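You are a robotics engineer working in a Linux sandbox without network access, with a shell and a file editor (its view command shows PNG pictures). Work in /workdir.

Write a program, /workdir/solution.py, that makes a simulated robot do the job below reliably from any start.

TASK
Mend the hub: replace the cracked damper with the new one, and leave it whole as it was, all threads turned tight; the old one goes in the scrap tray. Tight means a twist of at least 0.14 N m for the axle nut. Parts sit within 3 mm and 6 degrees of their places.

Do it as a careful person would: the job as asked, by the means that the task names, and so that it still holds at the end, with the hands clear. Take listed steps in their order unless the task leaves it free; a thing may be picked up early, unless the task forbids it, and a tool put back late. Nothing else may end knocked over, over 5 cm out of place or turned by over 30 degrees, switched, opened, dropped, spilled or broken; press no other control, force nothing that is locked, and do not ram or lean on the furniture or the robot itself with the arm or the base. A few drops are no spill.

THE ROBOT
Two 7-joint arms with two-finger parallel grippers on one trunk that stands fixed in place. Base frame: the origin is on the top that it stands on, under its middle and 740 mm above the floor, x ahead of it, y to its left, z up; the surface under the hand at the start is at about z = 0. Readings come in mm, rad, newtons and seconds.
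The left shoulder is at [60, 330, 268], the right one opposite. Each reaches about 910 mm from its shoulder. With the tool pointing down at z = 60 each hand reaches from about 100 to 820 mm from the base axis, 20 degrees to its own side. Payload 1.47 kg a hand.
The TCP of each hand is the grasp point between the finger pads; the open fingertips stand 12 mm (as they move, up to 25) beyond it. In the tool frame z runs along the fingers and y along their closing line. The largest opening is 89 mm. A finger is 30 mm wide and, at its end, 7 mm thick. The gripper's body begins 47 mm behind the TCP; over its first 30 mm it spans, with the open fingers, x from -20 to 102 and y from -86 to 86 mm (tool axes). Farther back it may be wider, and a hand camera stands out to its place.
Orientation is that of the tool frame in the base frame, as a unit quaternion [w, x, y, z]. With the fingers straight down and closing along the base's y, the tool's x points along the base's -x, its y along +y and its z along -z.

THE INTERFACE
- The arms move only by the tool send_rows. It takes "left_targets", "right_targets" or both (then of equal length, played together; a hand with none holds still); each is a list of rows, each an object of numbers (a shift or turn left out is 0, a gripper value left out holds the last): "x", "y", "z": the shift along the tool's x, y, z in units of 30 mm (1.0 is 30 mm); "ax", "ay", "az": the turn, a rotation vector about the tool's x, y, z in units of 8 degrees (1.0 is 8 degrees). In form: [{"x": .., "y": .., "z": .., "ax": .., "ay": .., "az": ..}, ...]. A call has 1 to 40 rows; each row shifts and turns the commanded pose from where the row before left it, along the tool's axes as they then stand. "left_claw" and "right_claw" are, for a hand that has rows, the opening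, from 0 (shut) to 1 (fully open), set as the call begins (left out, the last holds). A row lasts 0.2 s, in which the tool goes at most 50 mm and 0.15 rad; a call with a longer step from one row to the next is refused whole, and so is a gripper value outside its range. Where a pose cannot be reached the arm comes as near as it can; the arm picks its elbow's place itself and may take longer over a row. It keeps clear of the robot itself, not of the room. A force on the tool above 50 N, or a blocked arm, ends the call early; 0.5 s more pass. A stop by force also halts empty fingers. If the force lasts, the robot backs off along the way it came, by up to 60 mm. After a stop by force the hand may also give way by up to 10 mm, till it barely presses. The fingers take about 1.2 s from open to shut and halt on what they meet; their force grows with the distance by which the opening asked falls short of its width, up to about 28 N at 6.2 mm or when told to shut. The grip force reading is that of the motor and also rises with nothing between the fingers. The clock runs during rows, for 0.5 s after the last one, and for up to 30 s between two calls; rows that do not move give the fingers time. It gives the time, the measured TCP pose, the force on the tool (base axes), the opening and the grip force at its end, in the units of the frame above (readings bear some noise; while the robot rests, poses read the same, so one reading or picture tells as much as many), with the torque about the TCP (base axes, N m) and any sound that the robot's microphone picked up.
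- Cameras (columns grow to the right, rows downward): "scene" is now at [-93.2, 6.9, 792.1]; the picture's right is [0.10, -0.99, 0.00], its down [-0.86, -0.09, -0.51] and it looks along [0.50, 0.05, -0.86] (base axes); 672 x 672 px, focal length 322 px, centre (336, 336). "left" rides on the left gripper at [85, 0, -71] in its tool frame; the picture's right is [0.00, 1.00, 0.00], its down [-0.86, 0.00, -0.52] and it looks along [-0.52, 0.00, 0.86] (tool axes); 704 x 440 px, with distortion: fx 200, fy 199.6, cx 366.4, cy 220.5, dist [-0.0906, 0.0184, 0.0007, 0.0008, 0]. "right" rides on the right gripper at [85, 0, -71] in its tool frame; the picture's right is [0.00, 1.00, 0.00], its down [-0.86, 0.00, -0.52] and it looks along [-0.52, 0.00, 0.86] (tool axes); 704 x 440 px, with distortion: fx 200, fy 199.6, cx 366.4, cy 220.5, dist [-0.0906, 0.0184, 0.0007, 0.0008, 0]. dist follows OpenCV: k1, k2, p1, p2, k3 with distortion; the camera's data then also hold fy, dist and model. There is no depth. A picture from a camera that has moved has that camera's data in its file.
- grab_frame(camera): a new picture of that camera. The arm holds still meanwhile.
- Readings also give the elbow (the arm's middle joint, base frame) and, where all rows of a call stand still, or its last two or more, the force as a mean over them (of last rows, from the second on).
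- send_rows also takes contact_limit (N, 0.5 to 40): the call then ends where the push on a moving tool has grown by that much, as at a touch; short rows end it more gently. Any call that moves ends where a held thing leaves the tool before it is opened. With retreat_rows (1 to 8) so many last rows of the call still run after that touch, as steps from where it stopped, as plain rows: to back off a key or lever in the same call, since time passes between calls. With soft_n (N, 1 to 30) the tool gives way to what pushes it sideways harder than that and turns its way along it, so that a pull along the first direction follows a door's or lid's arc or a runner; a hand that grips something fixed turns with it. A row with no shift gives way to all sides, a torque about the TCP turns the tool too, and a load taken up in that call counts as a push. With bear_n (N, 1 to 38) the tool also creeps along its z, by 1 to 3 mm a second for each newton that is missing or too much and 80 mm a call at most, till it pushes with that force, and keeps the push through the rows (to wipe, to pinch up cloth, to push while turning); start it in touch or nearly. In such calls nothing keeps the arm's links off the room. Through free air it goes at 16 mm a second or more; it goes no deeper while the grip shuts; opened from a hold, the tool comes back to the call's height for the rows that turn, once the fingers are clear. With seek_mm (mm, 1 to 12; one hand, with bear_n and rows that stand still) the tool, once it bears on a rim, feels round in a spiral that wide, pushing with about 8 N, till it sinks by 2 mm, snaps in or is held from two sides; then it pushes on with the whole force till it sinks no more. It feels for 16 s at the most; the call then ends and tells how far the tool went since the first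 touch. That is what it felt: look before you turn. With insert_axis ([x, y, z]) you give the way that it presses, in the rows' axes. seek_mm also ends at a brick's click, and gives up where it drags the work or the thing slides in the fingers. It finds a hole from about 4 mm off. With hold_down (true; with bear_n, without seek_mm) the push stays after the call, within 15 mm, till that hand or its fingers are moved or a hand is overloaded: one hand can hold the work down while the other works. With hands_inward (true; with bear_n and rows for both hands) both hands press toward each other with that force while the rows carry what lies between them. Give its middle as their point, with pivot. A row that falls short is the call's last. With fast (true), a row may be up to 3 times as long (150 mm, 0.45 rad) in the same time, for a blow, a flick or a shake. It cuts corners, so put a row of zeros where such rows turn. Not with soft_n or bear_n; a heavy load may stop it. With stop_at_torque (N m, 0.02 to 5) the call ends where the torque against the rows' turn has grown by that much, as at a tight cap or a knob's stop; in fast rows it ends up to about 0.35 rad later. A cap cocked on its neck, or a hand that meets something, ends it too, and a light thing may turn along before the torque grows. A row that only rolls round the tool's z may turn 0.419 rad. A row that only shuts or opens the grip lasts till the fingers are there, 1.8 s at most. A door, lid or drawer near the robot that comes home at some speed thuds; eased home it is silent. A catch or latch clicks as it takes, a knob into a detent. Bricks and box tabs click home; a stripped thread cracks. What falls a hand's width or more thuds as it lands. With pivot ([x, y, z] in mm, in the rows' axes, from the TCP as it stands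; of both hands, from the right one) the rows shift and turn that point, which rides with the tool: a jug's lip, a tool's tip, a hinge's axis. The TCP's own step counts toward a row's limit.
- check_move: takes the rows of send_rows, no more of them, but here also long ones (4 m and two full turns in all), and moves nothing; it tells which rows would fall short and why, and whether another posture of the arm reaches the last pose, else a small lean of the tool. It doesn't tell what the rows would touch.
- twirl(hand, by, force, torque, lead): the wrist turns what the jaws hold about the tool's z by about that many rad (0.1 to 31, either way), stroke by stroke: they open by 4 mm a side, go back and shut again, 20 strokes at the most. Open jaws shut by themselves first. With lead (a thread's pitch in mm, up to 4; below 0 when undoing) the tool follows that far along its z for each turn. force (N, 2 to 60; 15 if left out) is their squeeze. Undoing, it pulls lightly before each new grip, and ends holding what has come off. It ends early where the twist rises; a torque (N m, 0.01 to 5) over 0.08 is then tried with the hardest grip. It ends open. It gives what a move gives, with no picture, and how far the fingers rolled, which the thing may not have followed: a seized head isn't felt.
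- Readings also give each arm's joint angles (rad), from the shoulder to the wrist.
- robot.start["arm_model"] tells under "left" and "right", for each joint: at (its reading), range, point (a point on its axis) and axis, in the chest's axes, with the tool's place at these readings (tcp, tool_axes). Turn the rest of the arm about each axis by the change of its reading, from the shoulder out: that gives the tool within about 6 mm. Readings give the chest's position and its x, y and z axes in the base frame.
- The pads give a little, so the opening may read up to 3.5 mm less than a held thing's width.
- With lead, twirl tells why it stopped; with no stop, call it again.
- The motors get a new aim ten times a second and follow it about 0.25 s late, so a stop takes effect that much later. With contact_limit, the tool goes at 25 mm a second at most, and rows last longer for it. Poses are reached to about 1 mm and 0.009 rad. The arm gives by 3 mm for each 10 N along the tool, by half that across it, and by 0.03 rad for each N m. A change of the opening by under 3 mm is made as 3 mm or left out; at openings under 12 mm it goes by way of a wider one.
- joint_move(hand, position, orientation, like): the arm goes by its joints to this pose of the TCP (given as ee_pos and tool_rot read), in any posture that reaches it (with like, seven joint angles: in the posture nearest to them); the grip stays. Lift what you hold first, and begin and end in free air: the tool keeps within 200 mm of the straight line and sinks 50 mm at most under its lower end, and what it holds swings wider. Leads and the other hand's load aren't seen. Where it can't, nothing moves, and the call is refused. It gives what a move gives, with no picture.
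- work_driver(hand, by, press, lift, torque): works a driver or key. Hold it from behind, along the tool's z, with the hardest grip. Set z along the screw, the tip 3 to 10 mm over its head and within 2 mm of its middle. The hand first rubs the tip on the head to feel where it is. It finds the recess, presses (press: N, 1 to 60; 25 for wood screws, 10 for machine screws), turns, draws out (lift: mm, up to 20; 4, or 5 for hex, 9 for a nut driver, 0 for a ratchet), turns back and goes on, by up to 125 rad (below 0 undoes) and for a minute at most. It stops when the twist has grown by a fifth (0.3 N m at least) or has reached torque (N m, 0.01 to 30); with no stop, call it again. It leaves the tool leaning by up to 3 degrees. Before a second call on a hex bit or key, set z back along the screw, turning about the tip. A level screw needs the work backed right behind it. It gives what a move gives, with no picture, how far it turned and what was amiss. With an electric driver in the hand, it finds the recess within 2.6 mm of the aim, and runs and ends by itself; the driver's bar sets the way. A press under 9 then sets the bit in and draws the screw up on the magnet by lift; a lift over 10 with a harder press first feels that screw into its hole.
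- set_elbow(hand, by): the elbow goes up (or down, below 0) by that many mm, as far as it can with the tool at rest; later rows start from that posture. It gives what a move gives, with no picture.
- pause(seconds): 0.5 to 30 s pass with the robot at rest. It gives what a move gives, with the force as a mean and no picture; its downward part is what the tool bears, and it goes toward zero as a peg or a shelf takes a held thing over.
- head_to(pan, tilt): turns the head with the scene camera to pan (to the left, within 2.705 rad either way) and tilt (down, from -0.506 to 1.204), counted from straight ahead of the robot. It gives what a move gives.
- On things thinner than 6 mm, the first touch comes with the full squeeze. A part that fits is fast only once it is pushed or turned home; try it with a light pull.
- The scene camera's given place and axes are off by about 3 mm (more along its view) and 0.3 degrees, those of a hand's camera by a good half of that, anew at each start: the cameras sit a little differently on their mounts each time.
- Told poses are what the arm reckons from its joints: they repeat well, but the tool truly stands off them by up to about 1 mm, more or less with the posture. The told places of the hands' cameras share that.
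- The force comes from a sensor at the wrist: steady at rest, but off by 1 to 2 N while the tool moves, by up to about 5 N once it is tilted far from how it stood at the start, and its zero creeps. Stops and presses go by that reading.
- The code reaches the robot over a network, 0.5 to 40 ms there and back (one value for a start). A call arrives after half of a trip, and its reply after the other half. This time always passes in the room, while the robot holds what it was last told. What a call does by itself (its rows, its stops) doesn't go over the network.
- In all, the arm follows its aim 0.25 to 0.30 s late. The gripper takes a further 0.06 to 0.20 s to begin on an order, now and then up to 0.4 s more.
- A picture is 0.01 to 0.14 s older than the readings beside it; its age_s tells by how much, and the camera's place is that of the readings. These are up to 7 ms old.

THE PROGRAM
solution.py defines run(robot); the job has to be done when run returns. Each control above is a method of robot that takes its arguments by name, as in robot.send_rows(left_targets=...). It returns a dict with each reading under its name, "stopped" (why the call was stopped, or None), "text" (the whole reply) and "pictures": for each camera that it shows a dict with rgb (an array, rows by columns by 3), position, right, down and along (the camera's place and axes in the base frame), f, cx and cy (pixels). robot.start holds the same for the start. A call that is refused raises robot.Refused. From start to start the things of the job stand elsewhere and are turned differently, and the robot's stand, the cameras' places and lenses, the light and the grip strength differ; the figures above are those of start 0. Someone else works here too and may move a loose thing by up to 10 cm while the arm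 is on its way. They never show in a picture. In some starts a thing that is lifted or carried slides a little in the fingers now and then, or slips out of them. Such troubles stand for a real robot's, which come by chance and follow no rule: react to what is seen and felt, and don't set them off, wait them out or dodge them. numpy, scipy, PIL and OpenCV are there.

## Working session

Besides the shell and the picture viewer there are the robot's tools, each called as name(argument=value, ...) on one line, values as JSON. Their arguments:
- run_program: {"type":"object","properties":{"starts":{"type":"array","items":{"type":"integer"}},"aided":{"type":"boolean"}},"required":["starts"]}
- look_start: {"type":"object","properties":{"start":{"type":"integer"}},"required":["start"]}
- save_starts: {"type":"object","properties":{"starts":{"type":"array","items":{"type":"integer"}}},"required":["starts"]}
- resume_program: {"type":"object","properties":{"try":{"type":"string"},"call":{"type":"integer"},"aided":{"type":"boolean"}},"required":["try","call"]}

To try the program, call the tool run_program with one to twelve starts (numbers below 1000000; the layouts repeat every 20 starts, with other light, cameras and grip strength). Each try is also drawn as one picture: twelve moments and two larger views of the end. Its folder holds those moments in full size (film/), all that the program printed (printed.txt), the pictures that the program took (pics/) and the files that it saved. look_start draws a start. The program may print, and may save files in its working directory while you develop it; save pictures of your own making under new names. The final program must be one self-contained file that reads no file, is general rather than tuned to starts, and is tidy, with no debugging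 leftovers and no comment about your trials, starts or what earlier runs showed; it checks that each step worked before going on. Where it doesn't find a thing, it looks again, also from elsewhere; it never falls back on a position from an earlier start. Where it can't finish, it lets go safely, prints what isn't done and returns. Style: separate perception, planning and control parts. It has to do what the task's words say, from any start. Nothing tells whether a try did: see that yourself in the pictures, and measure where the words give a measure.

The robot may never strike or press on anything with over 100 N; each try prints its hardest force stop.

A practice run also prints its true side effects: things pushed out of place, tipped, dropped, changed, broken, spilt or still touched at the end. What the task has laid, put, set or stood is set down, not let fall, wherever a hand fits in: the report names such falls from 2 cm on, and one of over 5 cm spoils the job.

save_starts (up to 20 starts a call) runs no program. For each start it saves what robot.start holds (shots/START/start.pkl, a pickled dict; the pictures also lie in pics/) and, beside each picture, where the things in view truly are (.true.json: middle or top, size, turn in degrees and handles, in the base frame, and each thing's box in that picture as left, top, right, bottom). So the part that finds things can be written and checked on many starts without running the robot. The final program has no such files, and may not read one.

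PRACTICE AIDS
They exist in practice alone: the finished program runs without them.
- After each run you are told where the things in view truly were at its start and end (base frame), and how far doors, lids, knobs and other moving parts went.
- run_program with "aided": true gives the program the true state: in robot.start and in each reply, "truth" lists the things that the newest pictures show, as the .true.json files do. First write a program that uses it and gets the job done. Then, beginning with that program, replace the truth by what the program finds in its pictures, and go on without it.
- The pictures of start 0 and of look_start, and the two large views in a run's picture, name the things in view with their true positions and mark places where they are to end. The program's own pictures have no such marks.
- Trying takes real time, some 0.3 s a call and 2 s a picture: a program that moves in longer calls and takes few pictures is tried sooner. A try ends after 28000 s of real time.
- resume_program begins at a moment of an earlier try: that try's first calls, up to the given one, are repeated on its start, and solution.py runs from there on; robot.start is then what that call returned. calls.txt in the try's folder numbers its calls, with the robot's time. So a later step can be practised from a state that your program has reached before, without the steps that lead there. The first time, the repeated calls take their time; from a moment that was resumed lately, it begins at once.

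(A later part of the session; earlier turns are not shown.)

run_program(starts=[12,13,14,15,16,17,18,19,20,21,22,23], aided=true)

```text
start 12: the program ran to its end; ended at 1901 s after 323 calls; force stops 0; side effects: hub cracked was dropped, not set down; picture: runs/019_start12/film.png
truly, at the start (base frame, mm): damper middle [323.0, 34.0, 24.0], turned 98.0 degrees; sprocket carrier middle [234.0, -105.0, 119.0], turned -90.0 degrees; axle collar middle [234.0, -105.0, 156.0], turned -90.0 degrees; axle washer middle [234.0, -105.0, 166.0], turned -90.0 degrees; axle nut middle [234.0, -105.0, 174.0], turned -90.0 degrees; scrap tray top [250.0, 138.0, 16.0], turned 91.0 degrees; wheel hub middle [234.0, -105.0, 98.0], turned -90.0 degrees; hub board middle [302.0, -105.0, 10.0], turned -90.0 degrees; hub leaflet middle [583.0, -436.0, 133.0], turned -88.0 degrees; scrap tray middle [250.0, 138.0, 26.0], turned 91.0 degrees
truly, at the end (base frame, mm): damper middle [323.0, 34.0, 24.0], turned 98.0 degrees; damper middle [262.0, -134.0, 100.0], turned -45.0 degrees; damper middle [262.0, -77.0, 100.0], turned 45.0 degrees; damper middle [206.0, -77.0, 100.0], turned 135.0 degrees; sprocket carrier middle [292.0, -291.0, 40.0], turned -90.0 degrees; axle collar middle [393.0, -89.0, 21.0], turned -30.0 degrees; axle washer middle [281.0, -435.0, 20.0], turned -120.0 degrees; axle nut middle [394.0, -147.0, 19.0], turned 89.0 degrees; cracked damper middle [299.0, 111.0, 45.0], turned 2.0 degrees; scrap tray top [250.0, 138.0, 16.0], turned 91.0 degrees; blue work t-shirt middle [268.0, 443.0, 43.0], its own corners (two of the hem, then the upper outer ends) [[384.0, 409.0, 2.0], [314.0, 551.0, 2.0], [264.0, 521.0, 9.0], [293.0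, 401.0, 1.0]], the middle of its top edge [201.0, 547.0, 5.0], 12% lying open; hub leaflet middle [583.0, -436.0, 133.0], turned -88.0 degrees; scrap tray middle [250.0, 138.0, 26.0], turned 91.0 degrees; wheel hub middle [234.0, -105.0, 98.0], turned -90.0 degrees; hub board middle [302.0, -105.0, 10.0], turned -90.0 degrees
Mishap: the sprocket carrier slipped out of the fingers.
Mishap: the cracked damper slipped out of the fingers.
Mishap: there is no room to take the cracked damper.
Mishap: there is no room to take the cracked damper.
Mishap: there is no room to take the cracked damper.
Mishap: there is no room to take the cracked damper.
Mishap: there is no room to take the cracked damper.
Mishap: there is no room to take the cracked damper.
Stopped: too many mishaps. Not done: put the cracked damper in the tray; fit the new damper; refit the sprocket carrier; refit the collar; refit the washer; refit and tighten the axle nut; check that the cracked damper is still in the tray; take the hands away.

start 13: the program ran to its end; ended at 986 s after 244 calls; force stops 0; side effects: none; picture: runs/019_start13/film.png
truly, at the start (base frame, mm): damper middle [292.0, 67.0, 24.0], turned 124.0 degrees; sprocket carrier middle [284.0, -155.0, 119.0], turned -90.0 degrees; axle collar middle [284.0, -155.0, 156.0], turned -90.0 degrees; axle washer middle [284.0, -155.0, 166.0], turned -90.0 degrees; axle nut middle [284.0, -155.0, 174.0], turned -90.0 degrees; scrap tray top [372.0, 175.0, 16.0], turned -90.0 degrees; scrap tray middle [372.0, 175.0, 26.0], turned -90.0 degrees; wheel hub middle [284.0, -155.0, 98.0], turned -90.0 degrees; hub board middle [352.0, -155.0, 10.0], turned -90.0 degrees; hub leaflet middle [617.0, -404.0, 133.0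], turned -90.0 degrees; blue work t-shirt middle [318.0, 393.0, 43.0], its own corners (two of the hem, then the upper outer ends) [[434.0, 359.0, 2.0], [364.0, 501.0, 2.0], [314.0, 471.0, 9.0], [343.0, 351.0, 1.0]], the middle of its top edge [251.0, 497.0, 5.0], 12% lying open
truly, at the end (base frame, mm): damper middle [64.0, -191.0, 12.0], turned -37.0 degrees; damper middle [312.0, -184.0, 100.0], turned -45.0 degrees; damper middle [312.0, -127.0, 100.0], turned 45.0 degrees; damper middle [256.0, -126.0, 100.0], turned 135.0 degrees; sprocket carrier middle [339.0, -340.0, 40.0], turned -90.0 degrees; axle collar middle [442.0, -141.0, 21.0], turned -83.0 degrees; axle washer middle [332.0, -484.0, 20.0], turned -120.0 degrees; axle nut middle [445.0, -197.0, 19.0], turned -60.0 degrees; cracked damper middle [372.0, 174.0, 28.0], turned -90.0 degrees; scrap tray top [372.0, 175.0, 16.0], turned -90.0 degrees; blue work t-shirt middle [318.0, 393.0, 43.0], its own corners (two of the hem, then the upper outer ends) [[434.0, 359.0, 2.0], [364.0, 501.0, 2.0], [314.0, 471.0, 9.0], [343.0, 351.0, 1.0]], the middle of its top edge [251.0, 497.0, 5.0], 12% lying open; wheel hub middle [284.0, -155.0, 98.0], turned -90.0 degrees; hub leaflet middle [617.0, -404.0, 133.0], turned -90.0 degrees; scrap tray middle [372.0, 175.0, 26.0], turned -90.0 degrees; hub board middle [352.0, -155.0, 10.0], turned -90.0 degrees
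Mishap: the axle nut slipped out of the fingers.
Mishap: the fingers met something on the way down to the axle nut.
Mishap: the new damper slipped out of the fingers.
Mishap: the left hand did not get to its goal: out of reach.
Mishap: there is no room to take the new damper.
Mishap: the left hand did not get to its goal: out of reach.
Mishap: the left hand did not get to its goal: out of reach.
Mishap: the left hand did not get to its goal: out of reach.
Mishap: the left hand did not get to its goal: out of reach.
Stopped: too many mishaps. Not done: fit the new damper; refit the sprocket carrier; refit the collar; refit the washer; refit and tighten the axle nut; check that the cracked damper is still in the tray; take the hands away.

start 14: the program ran to its end; ended at 563 s after 151 calls; force stops 0; side effects: none; picture: runs/019_start14/film.png
truly, at the start (base frame, mm): damper middle [366.0, 28.0, 24.0], turned -7.0 degrees; sprocket carrier middle [284.0, -155.0, 119.0], turned -90.0 degrees; axle collar middle [284.0, -155.0, 156.0], turned -90.0 degrees; axle washer middle [284.0, -155.0, 166.0], turned -90.0 degrees; axle nut middle [284.0, -155.0, 174.0], turned -90.0 degrees; scrap tray top [372.0, 175.0, 16.0], turned -90.0 degrees; scrap tray middle [372.0, 175.0, 26.0], turned -90.0 degrees; wheel hub middle [284.0, -155.0, 98.0], turned -90.0 degrees; hub board middle [352.0, -155.0, 10.0], turned -90.0 degrees; blue work t-shirt middle [318.0, 393.0, 43.0], its own corners (two of the hem, then the upper outer ends) [[434.0, 359.0, 2.0], [364.0, 501.0, 2.0], [314.0, 471.0, 9.0], [343.0, 351.0, 1.0]], the middle of its top edge [251.0, 497.0, 5.0], 12% lying open
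truly, at the end (base frame, mm): damper middle [366.0, 28.0, 24.0], turned -7.0 degrees; damper middle [312.0, -183.0, 100.0], turned -45.0 degrees; damper middle [312.0, -127.0, 100.0], turned 45.0 degrees; damper middle [256.0, -127.0, 100.0], turned 135.0 degrees; sprocket carrier middle [352.0, -364.0, 40.0], turned 125.0 degrees; axle collar middle [443.0, -139.0, 21.0], turned -81.0 degrees; axle washer middle [332.0, -484.0, 20.0], turned -121.0 degrees; axle nut middle [445.0, -197.0, 19.0], turned -60.0 degrees; cracked damper middle [256.0, -183.0, 100.0], turned -135.0 degrees; scrap tray top [372.0, 175.0, 16.0], turned -90.0 degrees; blue work t-shirt middle [318.0, 393.0, 43.0], its own corners (two of the hem, then the upper outer ends) [[434.0, 359.0, 2.0], [364.0, 501.0, 2.0], [314.0, 471.0, 9.0], [343.0, 351.0, 1.0]], the middle of its top edge [251.0, 497.0, 5.0], 12% lying open; wheel hub middle [284.0, -155.0, 98.0], turned -90.0 degrees; scrap tray middle [372.0, 175.0, 26.0], turned -90.0 degrees; yellow bullet plug middle [224.0, 616.0, 6.0], turned -180.0 degrees; hub board middle [352.0, -155.0, 10.0], turned -90.0 degrees; hub leaflet middle [643.0, -476.0, 133.0], turned -90.0 degrees
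Mishap: the axle nut slipped out of the fingers.
Mishap: the sprocket carrier slipped out of the fingers.
Stopped: the sprocket carrier is not to be seen. Not done: take off the sprocket carrier; find the cracked damper; put the cracked damper in the tray; fit the new damper; refit the sprocket carrier; refit the collar; refit the washer; refit and tighten the axle nut; check that the cracked damper is still in the tray; take the hands away.

start 15: the program ran to its end; ended at 1437 s after 407 calls; force stops 0; side effects: none; picture: runs/019_start15/film.png
truly, at the start (base frame, mm): damper middle [259.0, 14.0, 24.0], turned -117.0 degrees; damper middle [256.0, -127.0, 100.0], turned 135.0 degrees; sprocket carrier middle [284.0, -155.0, 119.0], turned -90.0 degrees; axle collar middle [284.0, -155.0, 156.0], turned -90.0 degrees; axle washer middle [284.0, -155.0, 166.0], turned -90.0 degrees; axle nut middle [284.0, -155.0, 174.0], turned -90.0 degrees; scrap tray top [372.0, 175.0, 16.0], turned -90.0 degrees; wheel hub middle [284.0, -155.0, 98.0], turned -90.0 degrees; hub board middle [352.0, -155.0, 10.0], turned -90.0 degrees; hub leaflet middle [623.0, -413.0, 133.0], turned -91.0 degrees; scrap tray middle [372.0, 175.0, 26.0], turned -90.0 degrees
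truly, at the end (base frame, mm): damper middle [312.0, -127.0, 100.0], turned 45.0 degrees; damper middle [256.0, -127.0, 100.0], turned 135.0 degrees; sprocket carrier middle [285.0, -156.0, 119.0], turned -90.0 degrees; axle collar middle [285.0, -155.0, 156.0], turned -83.0 degrees; axle washer middle [285.0, -155.0, 166.0], turned 57.0 degrees; axle nut middle [284.0, -155.0, 174.0], turned 74.0 degrees; cracked damper middle [373.0, 176.0, 28.0], turned -91.0 degrees; scrap tray top [372.0, 175.0, 16.0], turned -90.0 degrees; blue work t-shirt middle [318.0, 393.0, 43.0], its own corners (two of the hem, then the upper outer ends) [[434.0, 359.0, 2.0], [364.0, 501.0, 2.0], [314.0, 471.0, 9.0], [343.0, 351.0, 1.0]], the middle of its top edge [251.0, 497.0, 5.0], 12% lying open; wheel hub middle [284.0, -155.0, 98.0], turned -90.0 degrees; hub leaflet middle [623.0, -413.0, 133.0], turned -91.0 degrees; scrap tray middle [372.0, 175.0, 26.0], turned -90.0 degrees; hub board middle [352.0, -155.0, 10.0], turned -90.0 degrees
Mishap: the washer slipped out of the fingers.
Mishap: the cracked damper slipped out of the fingers.
Mishap: the new damper slipped out of the fingers.
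Mishap: the washer slipped out of the fingers.
Mishap: the fingers did not close well on the washer.
Mishap: the axle nut slipped out of the fingers.

start 16: the program ran to its end; ended at 704 s after 216 calls; force stops 0; side effects: none; picture: runs/019_start16/film.png
truly, at the start (base frame, mm): damper middle [344.0, -28.0, 24.0], turned -136.0 degrees; damper middle [256.0, -177.0, 100.0], turned 135.0 degrees; sprocket carrier middle [284.0, -205.0, 119.0], turned -90.0 degrees; axle collar middle [284.0, -205.0, 156.0], turned -90.0 degrees; axle washer middle [284.0, -205.0, 166.0], turned -90.0 degrees; axle nut middle [284.0, -205.0, 174.0], turned -90.0 degrees; scrap tray top [372.0, 125.0, 16.0], turned -90.0 degrees; wheel hub middle [284.0, -205.0, 98.0], turned -90.0 degrees; scrap tray middle [372.0, 125.0, 26.0], turned -90.0 degrees; hub board middle [352.0, -205.0, 10.0], turned -90.0 degrees
truly, at the end (base frame, mm): damper middle [344.0, -29.0, 24.0], turned -136.0 degrees; damper middle [312.0, -233.0, 100.0], turned -45.0 degrees; damper middle [312.0, -177.0, 100.0], turned 45.0 degrees; damper middle [256.0, -177.0, 100.0], turned 135.0 degrees; sprocket carrier middle [327.0, -447.0, 40.0], turned 100.0 degrees; axle collar middle [443.0, -189.0, 21.0], turned -83.0 degrees; axle washer middle [333.0, -544.0, 18.0], turned -18.0 degrees; axle nut middle [444.0, -248.0, 19.0], turned -60.0 degrees; cracked damper middle [256.0, -234.0, 100.0], turned -135.0 degrees; scrap tray top [372.0, 125.0, 16.0], turned -90.0 degrees; blue work t-shirt middle [318.0, 343.0, 43.0], its own corners (two of the hem, then the upper outer ends) [[435.0, 309.0, 2.0], [364.0, 451.0, 2.0], [314.0, 421.0, 9.0], [343.0, 301.0, 1.0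]], the middle of its top edge [251.0, 447.0, 5.0], 12% lying open; wheel hub middle [284.0, -205.0, 98.0], turned -90.0 degrees; hub board middle [352.0, -205.0, 10.0], turned -90.0 degrees; hub leaflet middle [630.0, -529.0, 133.0], turned -86.0 degrees; scrap tray middle [372.0, 125.0, 26.0], turned -90.0 degrees
Mishap: the axle nut slipped out of the fingers.
Mishap: the axle nut slipped out of the fingers.
Mishap: the washer slipped out of the fingers.
Mishap: the washer slipped out of the fingers.
Mishap: the washer slipped out of the fingers.
Mishap: the sprocket carrier slipped out of the fingers.
Stopped: the sprocket carrier is not to be seen. Not done: take off the sprocket carrier; find the cracked damper; put the cracked damper in the tray; fit the new damper; refit the sprocket carrier; refit the collar; refit the washer; refit and tighten the axle nut; check that the cracked damper is still in the tray; take the hands away.

start 17: the program ran to its end; ended at 1170 s after 357 calls; force stops 0; side effects: none; picture: runs/019_start17/film.png
truly, at the start (base frame, mm): damper middle [306.0, 41.0, 24.0], turned -3.0 degrees; damper middle [256.0, -127.0, 100.0], turned 135.0 degrees; sprocket carrier middle [284.0, -155.0, 119.0], turned -90.0 degrees; axle collar middle [284.0, -155.0, 156.0], turned -90.0 degrees; axle washer middle [284.0, -155.0, 166.0], turned -90.0 degrees; axle nut middle [284.0, -155.0, 174.0], turned -90.0 degrees; scrap tray top [372.0, 175.0, 16.0], turned -90.0 degrees; wheel hub middle [284.0, -155.0, 98.0], turned -90.0 degrees; hub board middle [352.0, -155.0, 10.0], turned -90.0 degrees; scrap tray middle [372.0, 175.0, 26.0], turned -90.0 degrees
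truly, at the end (base frame, mm): damper middle [313.0, -126.0, 100.0], turned 45.0 degrees; damper middle [256.0, -127.0, 100.0], turned 135.0 degrees; sprocket carrier middle [285.0, -155.0, 119.0], turned -90.0 degrees; axle collar middle [285.0, -155.0, 156.0], turned -81.0 degrees; axle washer middle [285.0, -155.0, 166.0], turned -120.0 degrees; axle nut middle [284.0, -155.0, 174.0], turned 97.0 degrees; cracked damper middle [374.0, 176.0, 28.0], turned -90.0 degrees; scrap tray top [372.0, 175.0, 16.0], turned -90.0 degrees; blue work t-shirt middle [318.0, 393.0, 43.0], its own corners (two of the hem, then the upper outer ends) [[434.0, 359.0, 2.0], [364.0, 501.0, 2.0], [314.0, 471.0, 9.0], [343.0, 351.0, 1.0]], the middle of its top edge [251.0, 497.0, 5.0], 12% lying open; wheel hub middle [284.0, -155.0, 98.0], turned -90.0 degrees; scrap tray middle [372.0, 175.0, 26.0], turned -90.0 degrees; hub leaflet middle [621.0, -483.0, 133.0], turned -88.0 degrees; hub board middle [352.0, -155.0, 10.0], turned -90.0 degrees
Mishap: the axle nut slipped out of the fingers.
Mishap: the washer slipped out of the fingers.
Mishap: the sprocket carrier slipped out of the fingers.
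Mishap: the washer slipped out of the fingers.

start 18: the program ran to its end; ended at 646 s after 190 calls; force stops 0; side effects: none; picture: runs/019_start18/film.png
truly, at the start (base frame, mm): damper middle [315.0, 28.0, 24.0], turned -56.0 degrees; sprocket carrier middle [284.0, -155.0, 119.0], turned -90.0 degrees; axle collar middle [284.0, -155.0, 156.0], turned -90.0 degrees; axle washer middle [284.0, -155.0, 166.0], turned -90.0 degrees; axle nut middle [284.0, -155.0, 174.0], turned -90.0 degrees; scrap tray top [372.0, 175.0, 16.0], turned -90.0 degrees; scrap tray middle [372.0, 175.0, 26.0], turned -90.0 degrees; wheel hub middle [284.0, -155.0, 98.0], turned -90.0 degrees; hub board middle [352.0, -155.0, 10.0], turned -90.0 degrees
truly, at the end (base frame, mm): damper middle [315.0, 28.0, 24.0], turned -56.0 degrees; sprocket carrier middle [285.0, -155.0, 119.0], turned -91.0 degrees; axle collar middle [455.0, -105.0, 22.0], turned -164.0 degrees; axle washer middle [332.0, -485.0, 20.0], turned -120.0 degrees; axle nut middle [445.0, -196.0, 19.0], turned 120.0 degrees; scrap tray top [372.0, 175.0, 16.0], turned -90.0 degrees; blue work t-shirt middle [318.0, 393.0, 43.0], its own corners (two of the hem, then the upper outer ends) [[434.0, 359.0, 2.0], [364.0, 501.0, 2.0], [314.0, 471.0, 9.0], [343.0, 351.0, 1.0]], the middle of its top edge [251.0, 497.0, 5.0], 12% lying open; wheel hub middle [284.0, -155.0, 98.0], turned -90.0 degrees; scrap tray middle [372.0, 175.0, 26.0], turned -90.0 degrees; hub leaflet middle [636.0, -461.0, 133.0], turned -91.0 degrees; hub board middle [352.0, -155.0, 10.0], turned -90.0 degrees
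Mishap: the axle nut slipped out of the fingers.
Mishap: the collar slipped out of the fingers.
Mishap: the fingers did not close well on the collar.
Mishap: the fingers did not close well on the collar.
Mishap: there is no room to take the collar.
Mishap: there is no room to take the collar.
Mishap: there is no room to take the collar.
Mishap: the fingers did not close well on the collar.
Stopped: too many mishaps. Not done: take off the collar; take off the sprocket carrier; find the cracked damper; put the cracked damper in the tray; fit the new damper; refit the sprocket carrier; refit the collar; refit the washer; refit and tighten the axle nut; check that the cracked damper is still in the tray; take the hands away.

start 19: the program ran to its end; ended at 705 s after 151 calls; force stops 0; side effects: none; picture: runs/019_start19/film.png
truly, at the start (base frame, mm): damper middle [371.0, 31.0, 24.0], turned 135.0 degrees; sprocket carrier middle [284.0, -105.0, 119.0], turned -90.0 degrees; axle collar middle [284.0, -105.0, 156.0], turned -90.0 degrees; axle washer middle [284.0, -105.0, 166.0], turned -90.0 degrees; axle nut middle [284.0, -105.0, 174.0], turned -90.0 degrees; scrap tray top [372.0, 225.0, 16.0], turned -90.0 degrees; wheel hub middle [284.0, -105.0, 98.0], turned -90.0 degrees; hub board middle [352.0, -105.0, 10.0], turned -90.0 degrees; scrap tray middle [372.0, 225.0, 26.0], turned -90.0 degrees
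truly, at the end (base frame, mm): damper middle [371.0, 31.0, 24.0], turned 135.0 degrees; sprocket carrier middle [283.0, -105.0, 119.0], turned -90.0 degrees; axle collar middle [284.0, -105.0, 156.0], turned -90.0 degrees; axle washer middle [284.0, -105.0, 166.0], turned -90.0 degrees; axle nut middle [348.0, -162.0, 43.0], turned 3.0 degrees; scrap tray top [372.0, 225.0, 16.0], turned -90.0 degrees; blue work t-shirt middle [318.0, 443.0, 43.0], its own corners (two of the hem, then the upper outer ends) [[435.0, 409.0, 2.0], [365.0, 550.0, 2.0], [314.0, 521.0, 9.0], [343.0, 401.0, 1.0]], the middle of its top edge [251.0, 547.0, 5.0], 12% lying open; scrap tray middle [372.0, 225.0, 26.0], turned -90.0 degrees; hub leaflet middle [626.0, -457.0, 133.0], turned -94.0 degrees; wheel hub middle [284.0, -105.0, 98.0], turned -90.0 degrees; hub board middle [352.0, -105.0, 10.0], turned -90.0 degrees
Mishap: the axle nut slipped out of the fingers.
Mishap: the axle nut slipped out of the fingers.
Mishap: there is no room to take the axle nut.
Mishap: the fingers met something on the way down to the axle nut.
Mishap: there is no room to take the axle nut.
Mishap: there is no room to take the axle nut.
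Mishap: there is no room to take the axle nut.
Stopped: too many mishaps. Not done: take off the axle nut; take off the washer; take off the collar; take off the sprocket carrier; find the cracked damper; put the cracked damper in the tray; fit the new damper; refit the sprocket carrier; refit the collar; refit the washer; refit and tighten the axle nut; check that the cracked damper is still in the tray; take the hands away.

start 20: the program ran to its end; ended at 955 s after 204 calls; force stops 0; side effects: hub cracked was dropped, not set down; picture: runs/019_start20/film.png
truly, at the start (base frame, mm): damper middle [343.0, 78.0, 24.0], turned -132.0 degrees; sprocket carrier middle [284.0, -105.0, 119.0], turned -90.0 degrees; axle collar middle [284.0, -105.0, 156.0], turned -90.0 degrees; axle washer middle [284.0, -105.0, 166.0], turned -90.0 degrees; axle nut middle [284.0, -105.0, 174.0], turned -90.0 degrees; scrap tray top [372.0, 225.0, 16.0], turned -90.0 degrees; wheel hub middle [284.0, -105.0, 98.0], turned -90.0 degrees; scrap tray middle [372.0, 225.0, 26.0], turned -90.0 degrees; hub board middle [352.0, -105.0, 10.0], turned -90.0 degrees
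truly, at the end (base frame, mm): damper middle [343.0, 77.0, 24.0], turned -132.0 degrees; damper middle [313.0, -134.0, 100.0], turned -45.0 degrees; damper middle [313.0, -76.0, 100.0], turned 45.0 degrees; damper middle [255.0, -76.0, 100.0], turned 134.0 degrees; sprocket carrier middle [342.0, -290.0, 40.0], turned -90.0 degrees; axle collar middle [443.0, -89.0, 21.0], turned -90.0 degrees; axle washer middle [333.0, -435.0, 20.0], turned -120.0 degrees; axle nut middle [443.0, -147.0, 19.0], turned -180.0 degrees; cracked damper middle [264.0, 312.0, 17.0], turned 84.0 degrees; scrap tray top [372.0, 225.0, 16.0], turned -90.0 degrees; blue work t-shirt middle [318.0, 443.0, 43.0], its own corners (two of the hem, then the upper outer ends) [[435.0, 409.0, 2.0], [365.0, 550.0, 2.0], [314.0, 521.0, 9.0], [343.0, 401.0, 1.0]], the middle of its top edge [251.0, 547.0, 5.0], 12% lying open; scrap tray middle [372.0, 225.0, 26.0], turned -90.0 degrees; hub leaflet middle [642.0, -337.0, 133.0], turned -91.0 degrees; wheel hub middle [284.0, -105.0, 98.0], turned -90.0 degrees; yellow bullet plug middle [224.0, 666.0, 6.0], turned 180.0 degrees; hub board middle [352.0, -105.0, 10.0], turned -90.0 degrees
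Mishap: the sprocket carrier slipped out of the fingers.
Mishap: the cracked damper slipped out of the fingers.
Mishap: there is no room to take the cracked damper.
Mishap: there is no room to take the cracked damper.
Mishap: there is no room to take the cracked damper.
Mishap: there is no room to take the cracked damper.
Mishap: there is no room to take the cracked damper.
Mishap: there is no room to take the cracked damper.
Stopped: too many mishaps. Not done: put the cracked damper in the tray; fit the new damper; refit the sprocket carrier; refit the collar; refit the washer; refit and tighten the axle nut; check that the cracked damper is still in the tray; take the hands away.

start 21: the program ran to its end; ended at 131 s after 70 calls; force stops 0; side effects: none; picture: runs/019_start21/film.png
truly, at the start (base frame, mm): damper middle [152.0, -55.0, 24.0], turned -8.0 degrees; sprocket carrier middle [234.0, -205.0, 119.0], turned -90.0 degrees; axle collar middle [234.0, -205.0, 156.0], turned -90.0 degrees; axle washer middle [234.0, -205.0, 166.0], turned -90.0 degrees; axle nut middle [234.0, -205.0, 174.0], turned -90.0 degrees; scrap tray top [322.0, 125.0, 16.0], turned -90.0 degrees; wheel hub middle [234.0, -205.0, 98.0], turned -90.0 degrees; scrap tray middle [322.0, 125.0, 26.0], turned -90.0 degrees; hub board middle [302.0, -205.0, 10.0], turned -90.0 degrees; hub leaflet middle [585.0, -516.0, 133.0], turned -89.0 degrees
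truly, at the end (base frame, mm): damper middle [152.0, -55.0, 24.0], turned -8.0 degrees; sprocket carrier middle [234.0, -205.0, 119.0], turned -90.0 degrees; axle collar middle [234.0, -205.0, 156.0], turned -90.0 degrees; axle washer middle [234.0, -205.0, 166.0], turned -90.0 degrees; axle nut middle [234.0, -205.0, 174.0], turned -90.0 degrees; scrap tray top [322.0, 125.0, 16.0], turned -90.0 degrees; blue work t-shirt middle [268.0, 343.0, 43.0], its own corners (two of the hem, then the upper outer ends) [[385.0, 309.0, 2.0], [314.0, 451.0, 2.0], [264.0, 421.0, 9.0], [293.0, 301.0, 1.0]], the middle of its top edge [201.0, 447.0, 5.0], 12% lying open; wheel hub middle [234.0, -205.0, 98.0], turned -90.0 degrees; hub leaflet middle [585.0, -516.0, 133.0], turned -89.0 degrees; hub board middle [302.0, -205.0, 10.0], turned -90.0 degrees; scrap tray middle [322.0, 125.0, 26.0], turned -90.0 degrees
Mishap: the left hand did not get to its goal: out of reach.
Mishap: the left hand did not get to its goal: out of reach.
Mishap: the left hand did not get to its goal: out of reach.
Mishap: the left hand did not get to its goal: out of reach.
Mishap: the left hand did not get to its goal: out of reach.
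Mishap: the left hand did not get to its goal: out of reach.
Mishap: the left hand did not get to its goal: out of reach.
Stopped: too many mishaps. Not done: find the hub; take off the axle nut; take off the washer; take off the collar; take off the sprocket carrier; find the cracked damper; put the cracked damper in the tray; fit the new damper; refit the sprocket carrier; refit the collar; refit the washer; refit and tighten the axle nut; check that the cracked damper is still in the tray; take the hands away.

start 22: the program ran to its end; ended at 498 s after 130 calls; force stops 0; side effects: none; picture: runs/019_start22/film.png
truly, at the start (base frame, mm): damper middle [241.0, -15.0, 24.0], turned -30.0 degrees; sprocket carrier middle [284.0, -205.0, 119.0], turned -90.0 degrees; axle collar middle [284.0, -205.0, 156.0], turned -90.0 degrees; axle washer middle [284.0, -205.0, 166.0], turned -90.0 degrees; axle nut middle [284.0, -205.0, 174.0], turned -90.0 degrees; scrap tray top [372.0, 125.0, 16.0], turned -90.0 degrees; scrap tray middle [372.0, 125.0, 26.0], turned -90.0 degrees; wheel hub middle [284.0, -205.0, 98.0], turned -90.0 degrees; hub board middle [352.0, -205.0, 10.0], turned -90.0 degrees; hub leaflet middle [631.0, -403.0, 133.0], turned -93.0 degrees
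truly, at the end (base frame, mm): damper middle [241.0, -15.0, 24.0], turned -30.0 degrees; damper middle [312.0, -233.0, 100.0], turned -45.0 degrees; damper middle [312.0, -177.0, 100.0], turned 45.0 degrees; damper middle [256.0, -177.0, 100.0], turned 135.0 degrees; sprocket carrier middle [326.0, -450.0, 40.0], turned 100.0 degrees; axle collar middle [442.0, -188.0, 21.0], turned 1.0 degrees; axle washer middle [332.0, -531.0, 26.0], turned -180.0 degrees; axle nut middle [444.0, -247.0, 19.0], turned 30.0 degrees; cracked damper middle [256.0, -234.0, 100.0], turned -135.0 degrees; scrap tray top [372.0, 125.0, 16.0], turned -90.0 degrees; blue work t-shirt middle [318.0, 343.0, 43.0], its own corners (two of the hem, then the upper outer ends) [[435.0, 309.0, 2.0], [364.0, 451.0, 2.0], [314.0, 421.0, 9.0], [343.0, 301.0, 1.0]], the middle of its top edge [251.0, 447.0, 5.0], 12% lying open; wheel hub middle [284.0, -205.0, 98.0], turned -90.0 degrees; hub board middle [352.0, -205.0, 10.0], turned -90.0 degrees; hub leaflet middle [631.0, -403.0, 133.0], turned -93.0 degrees; scrap tray middle [372.0, 125.0, 26.0], turned -90.0 degrees
Mishap: the washer slipped out of the fingers.
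Mishap: the sprocket carrier slipped out of the fingers.
Stopped: the sprocket carrier is not to be seen. Not done: take off the sprocket carrier; find the cracked damper; put the cracked damper in the tray; fit the new damper; refit the sprocket carrier; refit the collar; refit the washer; refit and tighten the axle nut; check that the cracked damper is still in the tray; take the hands away.

start 23: the program ran to its end; ended at 871 s after 244 calls; force stops 0; side effects: none; picture: runs/019_start23/film.png
truly, at the start (base frame, mm): damper middle [267.0, -70.0, 24.0], turned -116.0 degrees; sprocket carrier middle [234.0, -205.0, 119.0], turned -90.0 degrees; axle collar middle [234.0, -205.0, 156.0], turned -90.0 degrees; axle washer middle [234.0, -205.0, 166.0], turned -90.0 degrees; axle nut middle [234.0, -205.0, 174.0], turned -90.0 degrees; scrap tray top [322.0, 125.0, 16.0], turned -90.0 degrees; wheel hub middle [234.0, -205.0, 98.0], turned -90.0 degrees; hub board middle [302.0, -205.0, 10.0], turned -90.0 degrees; scrap tray middle [322.0, 125.0, 26.0], turned -90.0 degrees; hub leaflet middle [580.0, -457.0, 133.0], turned -88.0 degrees
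truly, at the end (base frame, mm): damper middle [267.0, -70.0, 24.0], turned -116.0 degrees; sprocket carrier middle [235.0, -205.0, 119.0], turned -90.0 degrees; axle collar middle [367.0, -190.0, 21.0], turned -105.0 degrees; axle washer middle [282.0, -535.0, 20.0], turned -120.0 degrees; axle nut middle [393.0, -247.0, 19.0], turned 0.0 degrees; scrap tray top [322.0, 125.0, 16.0], turned -90.0 degrees; blue work t-shirt middle [268.0, 343.0, 43.0], its own corners (two of the hem, then the upper outer ends) [[385.0, 309.0, 2.0], [315.0, 450.0, 2.0], [264.0, 421.0, 9.0], [293.0, 301.0, 1.0]], the middle of its top edge [201.0, 447.0, 5.0], 12% lying open; wheel hub middle [234.0, -205.0, 98.0], turned -90.0 degrees; hub leaflet middle [580.0, -457.0, 133.0], turned -88.0 degrees; hub board middle [302.0, -205.0, 10.0], turned -90.0 degrees; scrap tray middle [322.0, 125.0, 26.0], turned -90.0 degrees
Mishap: the axle nut slipped out of the fingers.
Mishap: the collar slipped out of the fingers.
Mishap: there is no room to take the collar.
Mishap: there is no room to take the collar.
Mishap: the right hand did not get to its goal: out of reach.
Mishap: the fingers did not close well on the collar.
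Mishap: there is no room to take the collar.
Mishap: the left hand did not get to its goal: out of reach.
Stopped: too many mishaps. Not done: take off the collar; take off the sprocket carrier; find the cracked damper; put the cracked damper in the tray; fit the new damper; refit the sprocket carrier; refit the collar; refit the washer; refit and tighten the axle nut; check that the cracked damper is still in the tray; take the hands away.
```

```bash
cd /workdir && cat > dev/rec.sh <<'E'
grep -E "FORCED|PRINT|locate|suspects" runs/$1/log.txt | grep -v slipped | sed -E "s/PRINT Mishap: /!! /; s/Not done.*//; s/ +/ /g; s/sprocket //; s/axle //; s/(locate|suspects) [a-z ]*([0-9(N])/\1 \2/" | cut -c1-${2:-170}
E
for s in 14 16 17 15; do echo "== $s"; sh dev/rec.sh 019_start$s | head -${N:-24}; done
```

```text
== 14
[245] FORCED DROP nut (378.6,-180.7,204.2 h82.6 t0.1)
[252] suspects 2 ['(388.2,-180.6,25.0 h30.2 t0.0)'] TRUE 385,-180,12/19 h-94 t0 12s
[280] locate (384.7,-180.8,11.6 h25.2 t0.0) mid [ 384.7 -180.8 18.1] up [ 0. -0. 1.] tilt 0 m 0.66 TRUE 385,-180,12/19 h-94 t0 18s
[328] suspects 3 ['(415.7,-1.3,25.0 h0.1 t0.0)'] TRUE 415,-2,12/19 h-90 t0 11s
[352] locate (414.6,-2.0,12.4 h30.3 t0.0) mid [414.6 -2. 18.9] up [-0. -0. 1.] tilt 0 m 0.71 TRUE 415,-2,12/19 h-90 t0 18s
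[446] FORCED DROP carrier (290.4,-178.9,198.3 h-0.1 t0.1)
[453] suspects 0 [] TRUE 352,-364,12/40 h125 t180 12s
[474] suspects 0 [] TRUE 352,-364,12/40 h125 t180 11s
[492] suspects 0 [] TRUE 352,-364,12/40 h125 t180 11s
[506] suspects 0 [] TRUE 352,-364,12/40 h125 t180 7s
[515] suspects 0 [] TRUE 352,-364,12/40 h125 t180 6s
[526] suspects 0 [] TRUE 352,-364,12/40 h125 t180 6s
[534] suspects 0 [] TRUE 352,-364,12/40 h125 t180 6s
[546] suspects 0 [] TRUE 352,-364,12/40 h125 t180 5s
[554] suspects 0 [] TRUE 352,-364,12/40 h125 t180 5s
[554] PRINT Stopped: the carrier is not to be seen. 
== 16
[243] FORCED DROP nut (291.0,-208.9,207.9 h178.7 t0.3)
[253] suspects 3 ['(325.6,-230.5,130.6 h32.5 t0.0)'] TRUE 326,-230,130/137 h-86 t0 11s
[284] locate (325.5,-230.6,130.7 h34.0 t0.0) mid [ 325.5 -230.6 137.2] up [ 0. -0. 1.] tilt 0 m 0.62 TRUE 326,-230,130/137 h-86 t0 17s
[336] suspects 2 ['(435.5,-142.1,25.0 h-0.1 t0.0)'] TRUE 434,-142,12/19 h-60 t0 12s
[366] locate (433.6,-142.8,12.2 h0.8 t0.0) mid [ 433.6 -142.8 18.7] up [ 0. -0. 1.] tilt 0 m 0.69 TRUE 434,-142,12/19 h-60 t0 16s
[417] FORCED DROP washer (322.4,-482.7,203.1 h-25.2 t0.4)
[427] suspects 1 ['(354.8,-274.5,34.5 h-0.1 t0.0)'] TRUE 322,-502,12/13 h-116 t0 1s
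[441] locate None TRUE 322,-502,12/13 h-116 t0 4s
[448] suspects 2 ['(322.1,-502.5,11.9 h-0.2 t0.0)'] TRUE 322,-502,12/13 h-116 t0 1s
[462] locate (322.3,-502.8,12.6 h-0.8 t0.0) mid [ 322.3 -502.8 13.8] up [ 0. -0. 1.] tilt 0 m 0.90 TRUE 322,-502,12/13 h-116 t0 4s
[491] suspects 2 ['(330.9,-502.7,12.0 h0.1 t0.0)'] TRUE 331,-502,12/13 h-113 t0 1s
[505] locate (330.8,-502.7,12.3 h-1.4 t0.0) mid [ 330.8 -502.7 13.5] up [ 0. -0. 1.] tilt 0 m 0.91 TRUE 331,-502,12/13 h-113 t0 4s
[534] suspects 2 ['(340.5,-504.0,12.0 h-0.0 t0.0)'] TRUE 341,-503,12/13 h-112 t0 1s
[548] locate (340.6,-503.4,12.5 h-0.8 t0.0) mid [ 340.6 -503.4 13.7] up [ 0. -0. 1.] tilt 0 m 0.90 TRUE 341,-503,12/13 h-112 t0 4s
[608] FORCED DROP carrier (305.2,-275.9,198.5 h0.2 t0.0)
[616] suspects 0 [] TRUE 327,-447,12/40 h100 t180 10s
[629] suspects 0 [] TRUE 327,-447,12/40 h100 t180 7s
[639] suspects 0 [] TRUE 327,-447,12/40 h100 t180 7s
[649] suspects 0 [] TRUE 327,-447,12/40 h100 t180 7s
[659] suspects 0 [] TRUE 327,-447,12/40 h100 t180 6s
[669] suspects 0 [] TRUE 327,-447,12/40 h100 t180 6s
[677] suspects 0 [] TRUE 327,-447,12/40 h100 t180 7s
[690] suspects 0 [] TRUE 327,-447,12/40 h100 t180 3s
[696] suspects 0 [] TRUE 327,-447,12/40 h100 t180 5s
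== 17
[248] FORCED DROP nut (360.9,-177.6,205.9 h105.6 t0.4)
[255] suspects 4 ['(377.2,-206.0,25.0 h0.5 t0.0)'] TRUE 376,-205,9/23 h-36 t143 10s
[283] locate (378.4,-205.6,28.5 h88.0 t35.6) mid [ 374.6 -205.4 23.2] up [ 0.01 -0.58 -0.81] tilt 144 m 0.65 TRUE 376,-205,9/23 h-36 t143 18s
[339] suspects 2 ['(423.6,-284.0,25.0 h29.9 t0.0)'] TRUE 424,-283,12/19 h-29 t180 9s
[368] locate (423.1,-283.1,25.6 h31.8 t0.0) mid [ 423.1 -283.1 19.1] up [-0. 0. -1.] tilt 180 m 0.75 TRUE 424,-283,12/19 h-29 t180 19s
[426] suspects 1 ['(415.5,-0.2,12.0 h-0.8 t0.0)'] TRUE 418,-1,7/22 h23 t90 13s
[458] locate (414.4,4.0,21.5 h23.3 t90.0) mid [416.9 -2. 21.5] up [0. 1. 0.] tilt 90 m 0.63 TRUE 418,-1,7/22 h23 t90 16s
[514] suspects 3 ['(414.9,-3.0,25.0 h0.0 t0.0)'] TRUE 414,-3,12/19 h120 t0 6s
[534] locate (413.4,-3.5,12.2 h-0.2 t0.0) mid [413.4 -3.5 18.7] up [ 0. -0. 1.] tilt 0 m 0.66 TRUE 414,-3,12/19 h120 t0 9s
[576] FORCED DROP washer (303.3,-294.8,203.1 h-12.5 t0.2)
[583] suspects 1 ['(353.3,-228.1,34.5 h-0.2 t0.0)'] TRUE 308,-314,12/13 h-105 t0 0s
[602] locate None TRUE 308,-314,12/13 h-105 t0 2s
[609] suspects 1 ['(307.2,-315.1,12.0 h-0.0 t0.0)'] TRUE 308,-314,12/13 h-105 t0 1s
[626] locate (307.1,-314.7,12.7 h-0.5 t0.0) mid [ 307.1 -314.7 14. ] up [-0. -0. 1.] tilt 0 m 0.93 TRUE 308,-314,12/13 h-105 t0 4s
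[686] FORCED DROP carrier (318.1,-271.7,198.1 h0.2 t0.2)
[694] suspects 1 ['(335.6,-321.2,12.3 h0.5 t0.0)'] TRUE 336,-320,12/40 h-90 t0 12s
[719] locate (335.4,-321.1,12.3 h0.6 t0.0) mid [ 335.4 -321.1 39.8] up [-0. -0. 1.] tilt 0 m 0.74 TRUE 336,-320,12/40 h-90 t0 21s
[913] FORCED DROP washer (331.6,-485.7,203.6 h-0.2 t0.0)
[923] suspects 2 ['(330.0,-473.1,12.0 h-0.0 t0.0)'] TRUE 331,-473,12/17 h-96 t17 1s
[936] locate (330.1,-473.3,16.6 h-96.4 t16.8) mid [ 330.1 -472.9 17.8] up [0.29 0.03 0.96] tilt 17 m 0.94 TRUE 331,-473,12/17 h-96 t17 4s
== 15
[267] FORCED DROP washer (318.8,-404.9,202.5 h-22.7 t0.3)
[277] suspects 0 [] TRUE 325,-438,12/13 h-118 t0 1s
[281] suspects 1 ['(324.8,-437.3,11.9 h0.1 t0.0)'] TRUE 325,-438,12/13 h-118 t0 1s
[296] locate (324.9,-437.9,12.5 h0.3 t0.0) mid [ 324.9 -437.9 13.7] up [0. 0. 1.] tilt 0 m 0.91 TRUE 325,-438,12/13 h-118 t0 3s
[423] FORCED DROP cracked damper (372.6,175.4,142.5 h-89.7 t0.3)
[434] suspects 5 ['(418.1,200.8,12.0 h-15.4 t0.0)'] TRUE 421,200,11/45 h-27 t142 77s
[477] locate (416.7,194.3,54.8 h-22.7 t37.0) mid [421. 200.1 45.2] up [ 0.15 -0.58 -0.8 ] tilt 143 m 0.65 TRUE 421,200,11/45 h-27 t142 13s
[527] suspects 5 ['(397.5,-1.0,29.4 h148.8 t90.0)'] TRUE 408,-7,12/29 h14 t90 88s
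[569] locate (396.6,-2.0,29.3 h149.4 t90.0) mid [406.9 -8.1 29.3] up [-1. -0. -0.] tilt 90 m 0.63 TRUE 408,-7,12/29 h14 t90 26s
[634] suspects 2 ['(412.4,-4.2,12.0 h-29.6 t0.0)'] TRUE 413,-4,12/24 h-29 t0 65s
[677] locate (412.6,-4.4,11.4 h-29.2 t0.0) mid [412.6 -4.4 23.4] up [0. 0. 1.] tilt 0 m 0.62 TRUE 413,-4,12/24 h-29 t0 23s
[760] FORCED DROP new damper (258.4,13.5,199.1 h-116.6 t0.3)
[765] suspects 8 ['(250.7,-22.5,29.5 h57.4 t90.0)'] TRUE 258,-12,12/29 h-166 t90 116s
[808] locate (250.3,-22.7,30.0 h57.5 t90.0) mid [256.7 -12.5 30. ] up [ 1. -0. -0.] tilt 90 m 0.69 TRUE 258,-12,12/29 h-166 t90 24s
[883] suspects 4 ['(408.4,-3.1,12.0 h151.6 t0.0)'] TRUE 411,-2,12/24 h150 t0 97s
[926] locate (409.5,-2.5,11.8 h150.2 t0.0) mid [409.5 -2.5 23.8] up [0. 0. 1.] tilt 0 m 0.64 TRUE 411,-2,12/24 h150 t0 19s
[1034] FORCED DROP washer (331.5,-484.5,115.2 h0.0 t0.0)
[1042] suspects 0 [] TRUE 319,-442,12/13 h-36 t0 1s
[1046] suspects 2 ['(318.7,-440.8,11.9 h-0.0 t0.0)'] TRUE 319,-442,12/13 h-36 t0 1s
[1061] locate (318.5,-441.4,12.5 h0.8 t0.0) mid [ 318.5 -441.4 13.7] up [-0. 0. 1.] tilt 0 m 0.91 TRUE 319,-442,12/13 h-36 t0 3s
[1075] !! the fingers did not close well on the washer.
[1085] suspects 1 ['(322.9,-441.8,12.0 h-0.0 t0.0)'] TRUE 324,-442,12/13 h-35 t0 1s
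[1099] locate (323.5,-441.5,12.4 h-1.0 t0.0) mid [ 323.5 -441.5 13.6] up [ 0. -0. 1.] tilt 0 m 0.91 TRUE 324,-442,12/13 h-35 t0 3s
[1136] FORCED DROP nut (443.4,-195.7,58.1 h1.3 t0.2)
```

```bash
cd /workdir && for s in 12 13 18 19 20 23; do echo "== $s"; sh dev/rec.sh 019_start$s | grep -v suspects | head -${N:-11}; done; head -12 runs/019_start21/log.txt | cut -c1-250
```

```text
== 12
[320] FORCED DROP carrier (232.9,-104.7,114.2 h0.1 t0.2)
[363] locate (234.0,-105.6,92.4 h0.2 t0.0) mid [ 234. -105.6 119.9] up [-0. -0. 1.] tilt 0 m 0.69 TRUE 234,-105,92/119 h-90 t0 20s
[469] FORCED DROP cracked damper (251.1,138.0,142.4 h-89.9 t0.1)
[603] locate None TRUE 299,111,7/45 h2 t58 15s
[673] locate None TRUE 299,111,7/45 h2 t58 22s
[785] locate None TRUE 299,111,7/45 h2 t58 22s
[857] locate (476.3,-277.5,5.1 h179.2 t90.0) mid [ 464.3 -277.3 5.1] up [ 1. -0. -0.] tilt 90 m 0.43 TRUE 299,111,7/45 h2 t58 23s
[857] !! there is no room to take the cracked damper.
[945] locate None TRUE 299,111,7/45 h2 t58 20s
[980] locate None TRUE 299,111,7/45 h2 t58 22s
[1018] locate None TRUE 299,111,7/45 h2 t58 20s
== 13
[242] FORCED DROP nut (379.2,-179.3,202.5 h82.8 t0.2)
[274] locate (385.8,-183.0,12.3 h29.9 t0.0) mid [ 385.8 -183. 18.8] up [ 0. -0. 1.] tilt 0 m 0.70 TRUE 386,-183,12/19 h-92 t0 18s
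[303] !! the fingers met something on the way down to the nut.
[339] locate (385.9,-182.8,12.2 h28.5 t0.0) mid [ 385.9 -182.8 18.7] up [0. 0. 1.] tilt 0 m 0.70 TRUE 386,-183,12/19 h-92 t0 15s
[410] locate (414.5,-3.8,11.7 h29.7 t0.0) mid [414.5 -3.8 18.2] up [-0. 0. 1.] tilt 0 m 0.70 TRUE 415,-4,12/19 h-91 t0 19s
[593] FORCED DROP new damper (262.2,-147.1,199.0 h-149.7 t0.2)
[650] locate None TRUE 312,-184,88/100 h-45 t0 25s
[681] !! the left hand did not get to its goal: out of reach.
[742] locate (312.8,-184.2,113.0 h-45.6 t0.0) mid [ 312.8 -184.2 101. ] up [-0. -0. -1.] tilt 180 m 0.52 TRUE 312,-184,88/100 h-45 t0 14s
[780] !! there is no room to take the new damper.
[840] !! the left hand did not get to its goal: out of reach.
== 18
[242] FORCED DROP nut (285.0,-154.2,209.7 h-155.8 t0.2)
[279] locate (357.3,-162.3,130.1 h34.6 t0.0) mid [ 357.3 -162.3 136.6] up [ 0. -0. 1.] tilt 0 m 0.62 TRUE 357,-163,130/137 h94 t0 17s
[351] FORCED DROP collar (284.7,-154.5,199.1 h-0.0 t0.0)
[377] locate (285.3,-154.9,149.6 h-23.9 t65.3) mid [ 277.8 -151.6 145.8] up [-0.91 0.01 -0.42] tilt 115 m 0.49 TRUE 455,-105,8/22 h-164 t90 7s
[402] !! the fingers did not close well on the collar.
[430] locate (270.7,-148.2,142.0 h-24.5 t64.4) mid [ 278.1 -151.6 145.9] up [-0.9 0.01 0.43] tilt 64 m 0.47 TRUE 455,-105,8/22 h-164 t90 8s
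[458] !! the fingers did not close well on the collar.
[486] locate (274.6,-147.3,140.5 h-35.9 t57.0) mid [ 281. -151.3 145.4] up [-0.84 -0.05 0.54] tilt 57 m 0.52 TRUE 455,-105,8/22 h-164 t90 7s
[486] !! there is no room to take the collar.
[530] locate (287.0,-155.1,149.0 h-25.3 t64.3) mid [ 280. -150.9 145.1] up [-0.9 -0.09 -0.43] tilt 116 m 0.43 TRUE 455,-105,8/22 h-164 t90 6s
[530] !! there is no room to take the collar.
== 19
[243] FORCED DROP nut (320.5,-114.3,205.0 h158.9 t0.1)
[287] locate (311.4,-129.5,144.0 h29.9 t0.0) mid [ 311.4 -129.5 137.5] up [-0. -0. -1.] tilt 180 m 0.72 TRUE 311,-130,130/137 h-31 t180 18s
[398] locate (348.0,-162.3,49.9 h-1.4 t0.0) mid [ 348. -162.3 43.4] up [-0. 0. -1.] tilt 180 m 0.71 TRUE 348,-162,36/43 h3 t180 17s
[398] !! there is no room to take the nut.
[466] locate (347.9,-162.1,50.5 h32.6 t0.0) mid [ 347.9 -162.1 44. ] up [-0. 0. -1.] tilt 180 m 0.70 TRUE 348,-162,36/43 h3 t180 10s
[510] !! the fingers met something on the way down to the nut.
[547] locate (347.9,-162.3,50.1 h-3.1 t0.0) mid [ 347.9 -162.3 43.6] up [-0. 0. -1.] tilt 180 m 0.70 TRUE 348,-162,36/43 h3 t180 14s
[547] !! there is no room to take the nut.
[612] locate (348.0,-162.2,50.0 h-3.6 t0.0) mid [ 348. -162.2 43.5] up [-0. 0. -1.] tilt 180 m 0.72 TRUE 348,-162,36/43 h3 t180 17s
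[612] !! there is no room to take the nut.
[682] locate (347.9,-162.2,50.2 h-9.0 t0.0) mid [ 347.9 -162.2 43.7] up [-0. 0. -1.] tilt 180 m 0.68 TRUE 348,-162,36/43 h3 t180 10s
== 20
[310] FORCED DROP carrier (284.1,-105.8,171.8 h0.0 t0.0)
[342] locate (284.0,-105.5,91.8 h0.0 t0.0) mid [ 284. -105.5 119.3] up [0. 0. 1.] tilt 0 m 0.71 TRUE 284,-105,92/119 h-90 t0 20s
[447] FORCED DROP cracked damper (363.2,196.8,198.8 h-93.6 t0.2)
[504] locate (262.6,297.6,20.7 h85.0 t78.5) mid [263.8 309.3 18.3] up [ 0.98 0.01 -0.2 ] tilt 102 m 0.57 TRUE 264,312,0/17 h84 t90 14s
[504] !! there is no room to take the cracked damper.
[579] locate (262.5,300.0,17.8 h84.3 t90.0) mid [263.7 311.9 17.8] up [ 1. -0. -0.] tilt 90 m 0.50 TRUE 264,312,0/17 h84 t90 28s
[579] !! there is no room to take the cracked damper.
[668] locate (262.5,299.9,18.1 h84.2 t90.0) mid [263.7 311.9 18.1] up [ 1. -0. -0.] tilt 90 m 0.49 TRUE 264,312,0/17 h84 t90 15s
[668] !! there is no room to take the cracked damper.
[747] locate (262.5,300.1,18.5 h84.2 t90.0) mid [263.8 312. 18.5] up [ 1. -0. -0.] tilt 90 m 0.49 TRUE 264,312,0/17 h84 t90 28s
[747] !! there is no room to take the cracked damper.
== 23
[251] FORCED DROP nut (270.1,-217.7,204.8 h124.0 t0.4)
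[299] locate (277.4,-219.1,130.2 h3.7 t0.0) mid [ 277.4 -219.1 136.7] up [0. 0. 1.] tilt 0 m 0.64 TRUE 278,-218,130/137 h-56 t0 18s
[375] locate None TRUE 389,-73,12/19 h-36 t0 18s
[425] locate (389.4,-74.1,12.4 h24.9 t0.0) mid [389.4 -74.1 18.9] up [ 0. -0. 1.] tilt 0 m 0.70 TRUE 389,-73,12/19 h-36 t0 17s
[498] FORCED DROP collar (313.7,-197.6,199.3 h-0.0 t0.1)
[528] locate (221.0,-201.0,140.8 h-13.3 t58.1) mid [ 228.1 -203.9 145.5] up [-0.84 0.12 0.53] tilt 58 m 0.49 TRUE 367,-190,12/21 h-105 t0 4s
[528] !! there is no room to take the collar.
[569] locate (238.6,-215.5,140.7 h133.5 t46.5) mid [ 234.8 -210.2 146.9] up [-0.72 0.1 0.69] tilt 46 m 0.45 TRUE 367,-190,12/21 h-105 t0 4s
[569] !! there is no room to take the collar.
[613] locate None TRUE 367,-190,12/21 h-105 t0 4s
[651] locate (238.6,-216.0,141.1 h130.6 t47.3) mid [ 234.9 -210.6 147.2] up [-0.73 0.08 0.68] tilt 47 m 0.44 TRUE 367,-190,12/21 h-105 t0 6s
[0] ===== find the hub
[0] look 1 right (335.5,-425.2,430.5 h180.0 t0.4)
[0] find sprocket carrier near (330.0,-212.6,92.0 h0.0 t0.0) 330 -> (232.8,-201.4,92.4 h0.1 t0.0) m 0.58 tint [0.02 0.07] TRUE 234,-205,92/119 h-90 t0
[7]    . send_ l 14 {'left_claw': 1.0} (232.8,-201.7,298.8 h-72.2 t0.2) F [0.3, 0.2, -0.1] Tz -0.01 w 88.9 j7 0.0 elb [112, 207, 534]  
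[7] look 2 left (232.8,-201.7,298.8 h-72.2 t0.2)
[11]    . send_ l 14 {'left_claw': 1.0} (233.1,-201.6,214.1 h38.1 t0.2) F [0.4, 0.1, 0.1] Tz 0.0 w 88.9 j7 1.9 elb [101, 196, 531]  
[11] look 3 left (233.1,-201.6,214.1 h38.1 t0.2)
[15]    . send_ l 16 {'left_claw': 1.0} (205.9,-120.7,214.4 h-71.9 t0.2) F [0.1, 0.1, 0.6] Tz 0.0 w 88.9 j7 0.0 elb [79, 273, 560]  
[15] look 4 left (205.9,-120.7,214.4 h-71.9 t0.2)
[17]    . send_ l 16 {'left_claw': 1.0} (215.1,-148.2,214.3 h-109.5 t0.1) F [0.3, 0.2, 0.1] Tz 0.0 w 88.9 j7 -0.6 elb [92, 248, 552]  ['left hand out of reach, approached as far as the arm can: row 8 (row 8: the arm would meet the other']
[17] PRINT Mishap: the left hand did not get to its goal: out of reach.
[20]    . send_ l 10 {'left_claw': 1.0} (190.2,-127.6,225.7 h-59.7 t0.2) F [0.4, -0.1, 0.4] Tz -0.01 w 88.9 j7 0.3 elb [77, 274, 560]  
```

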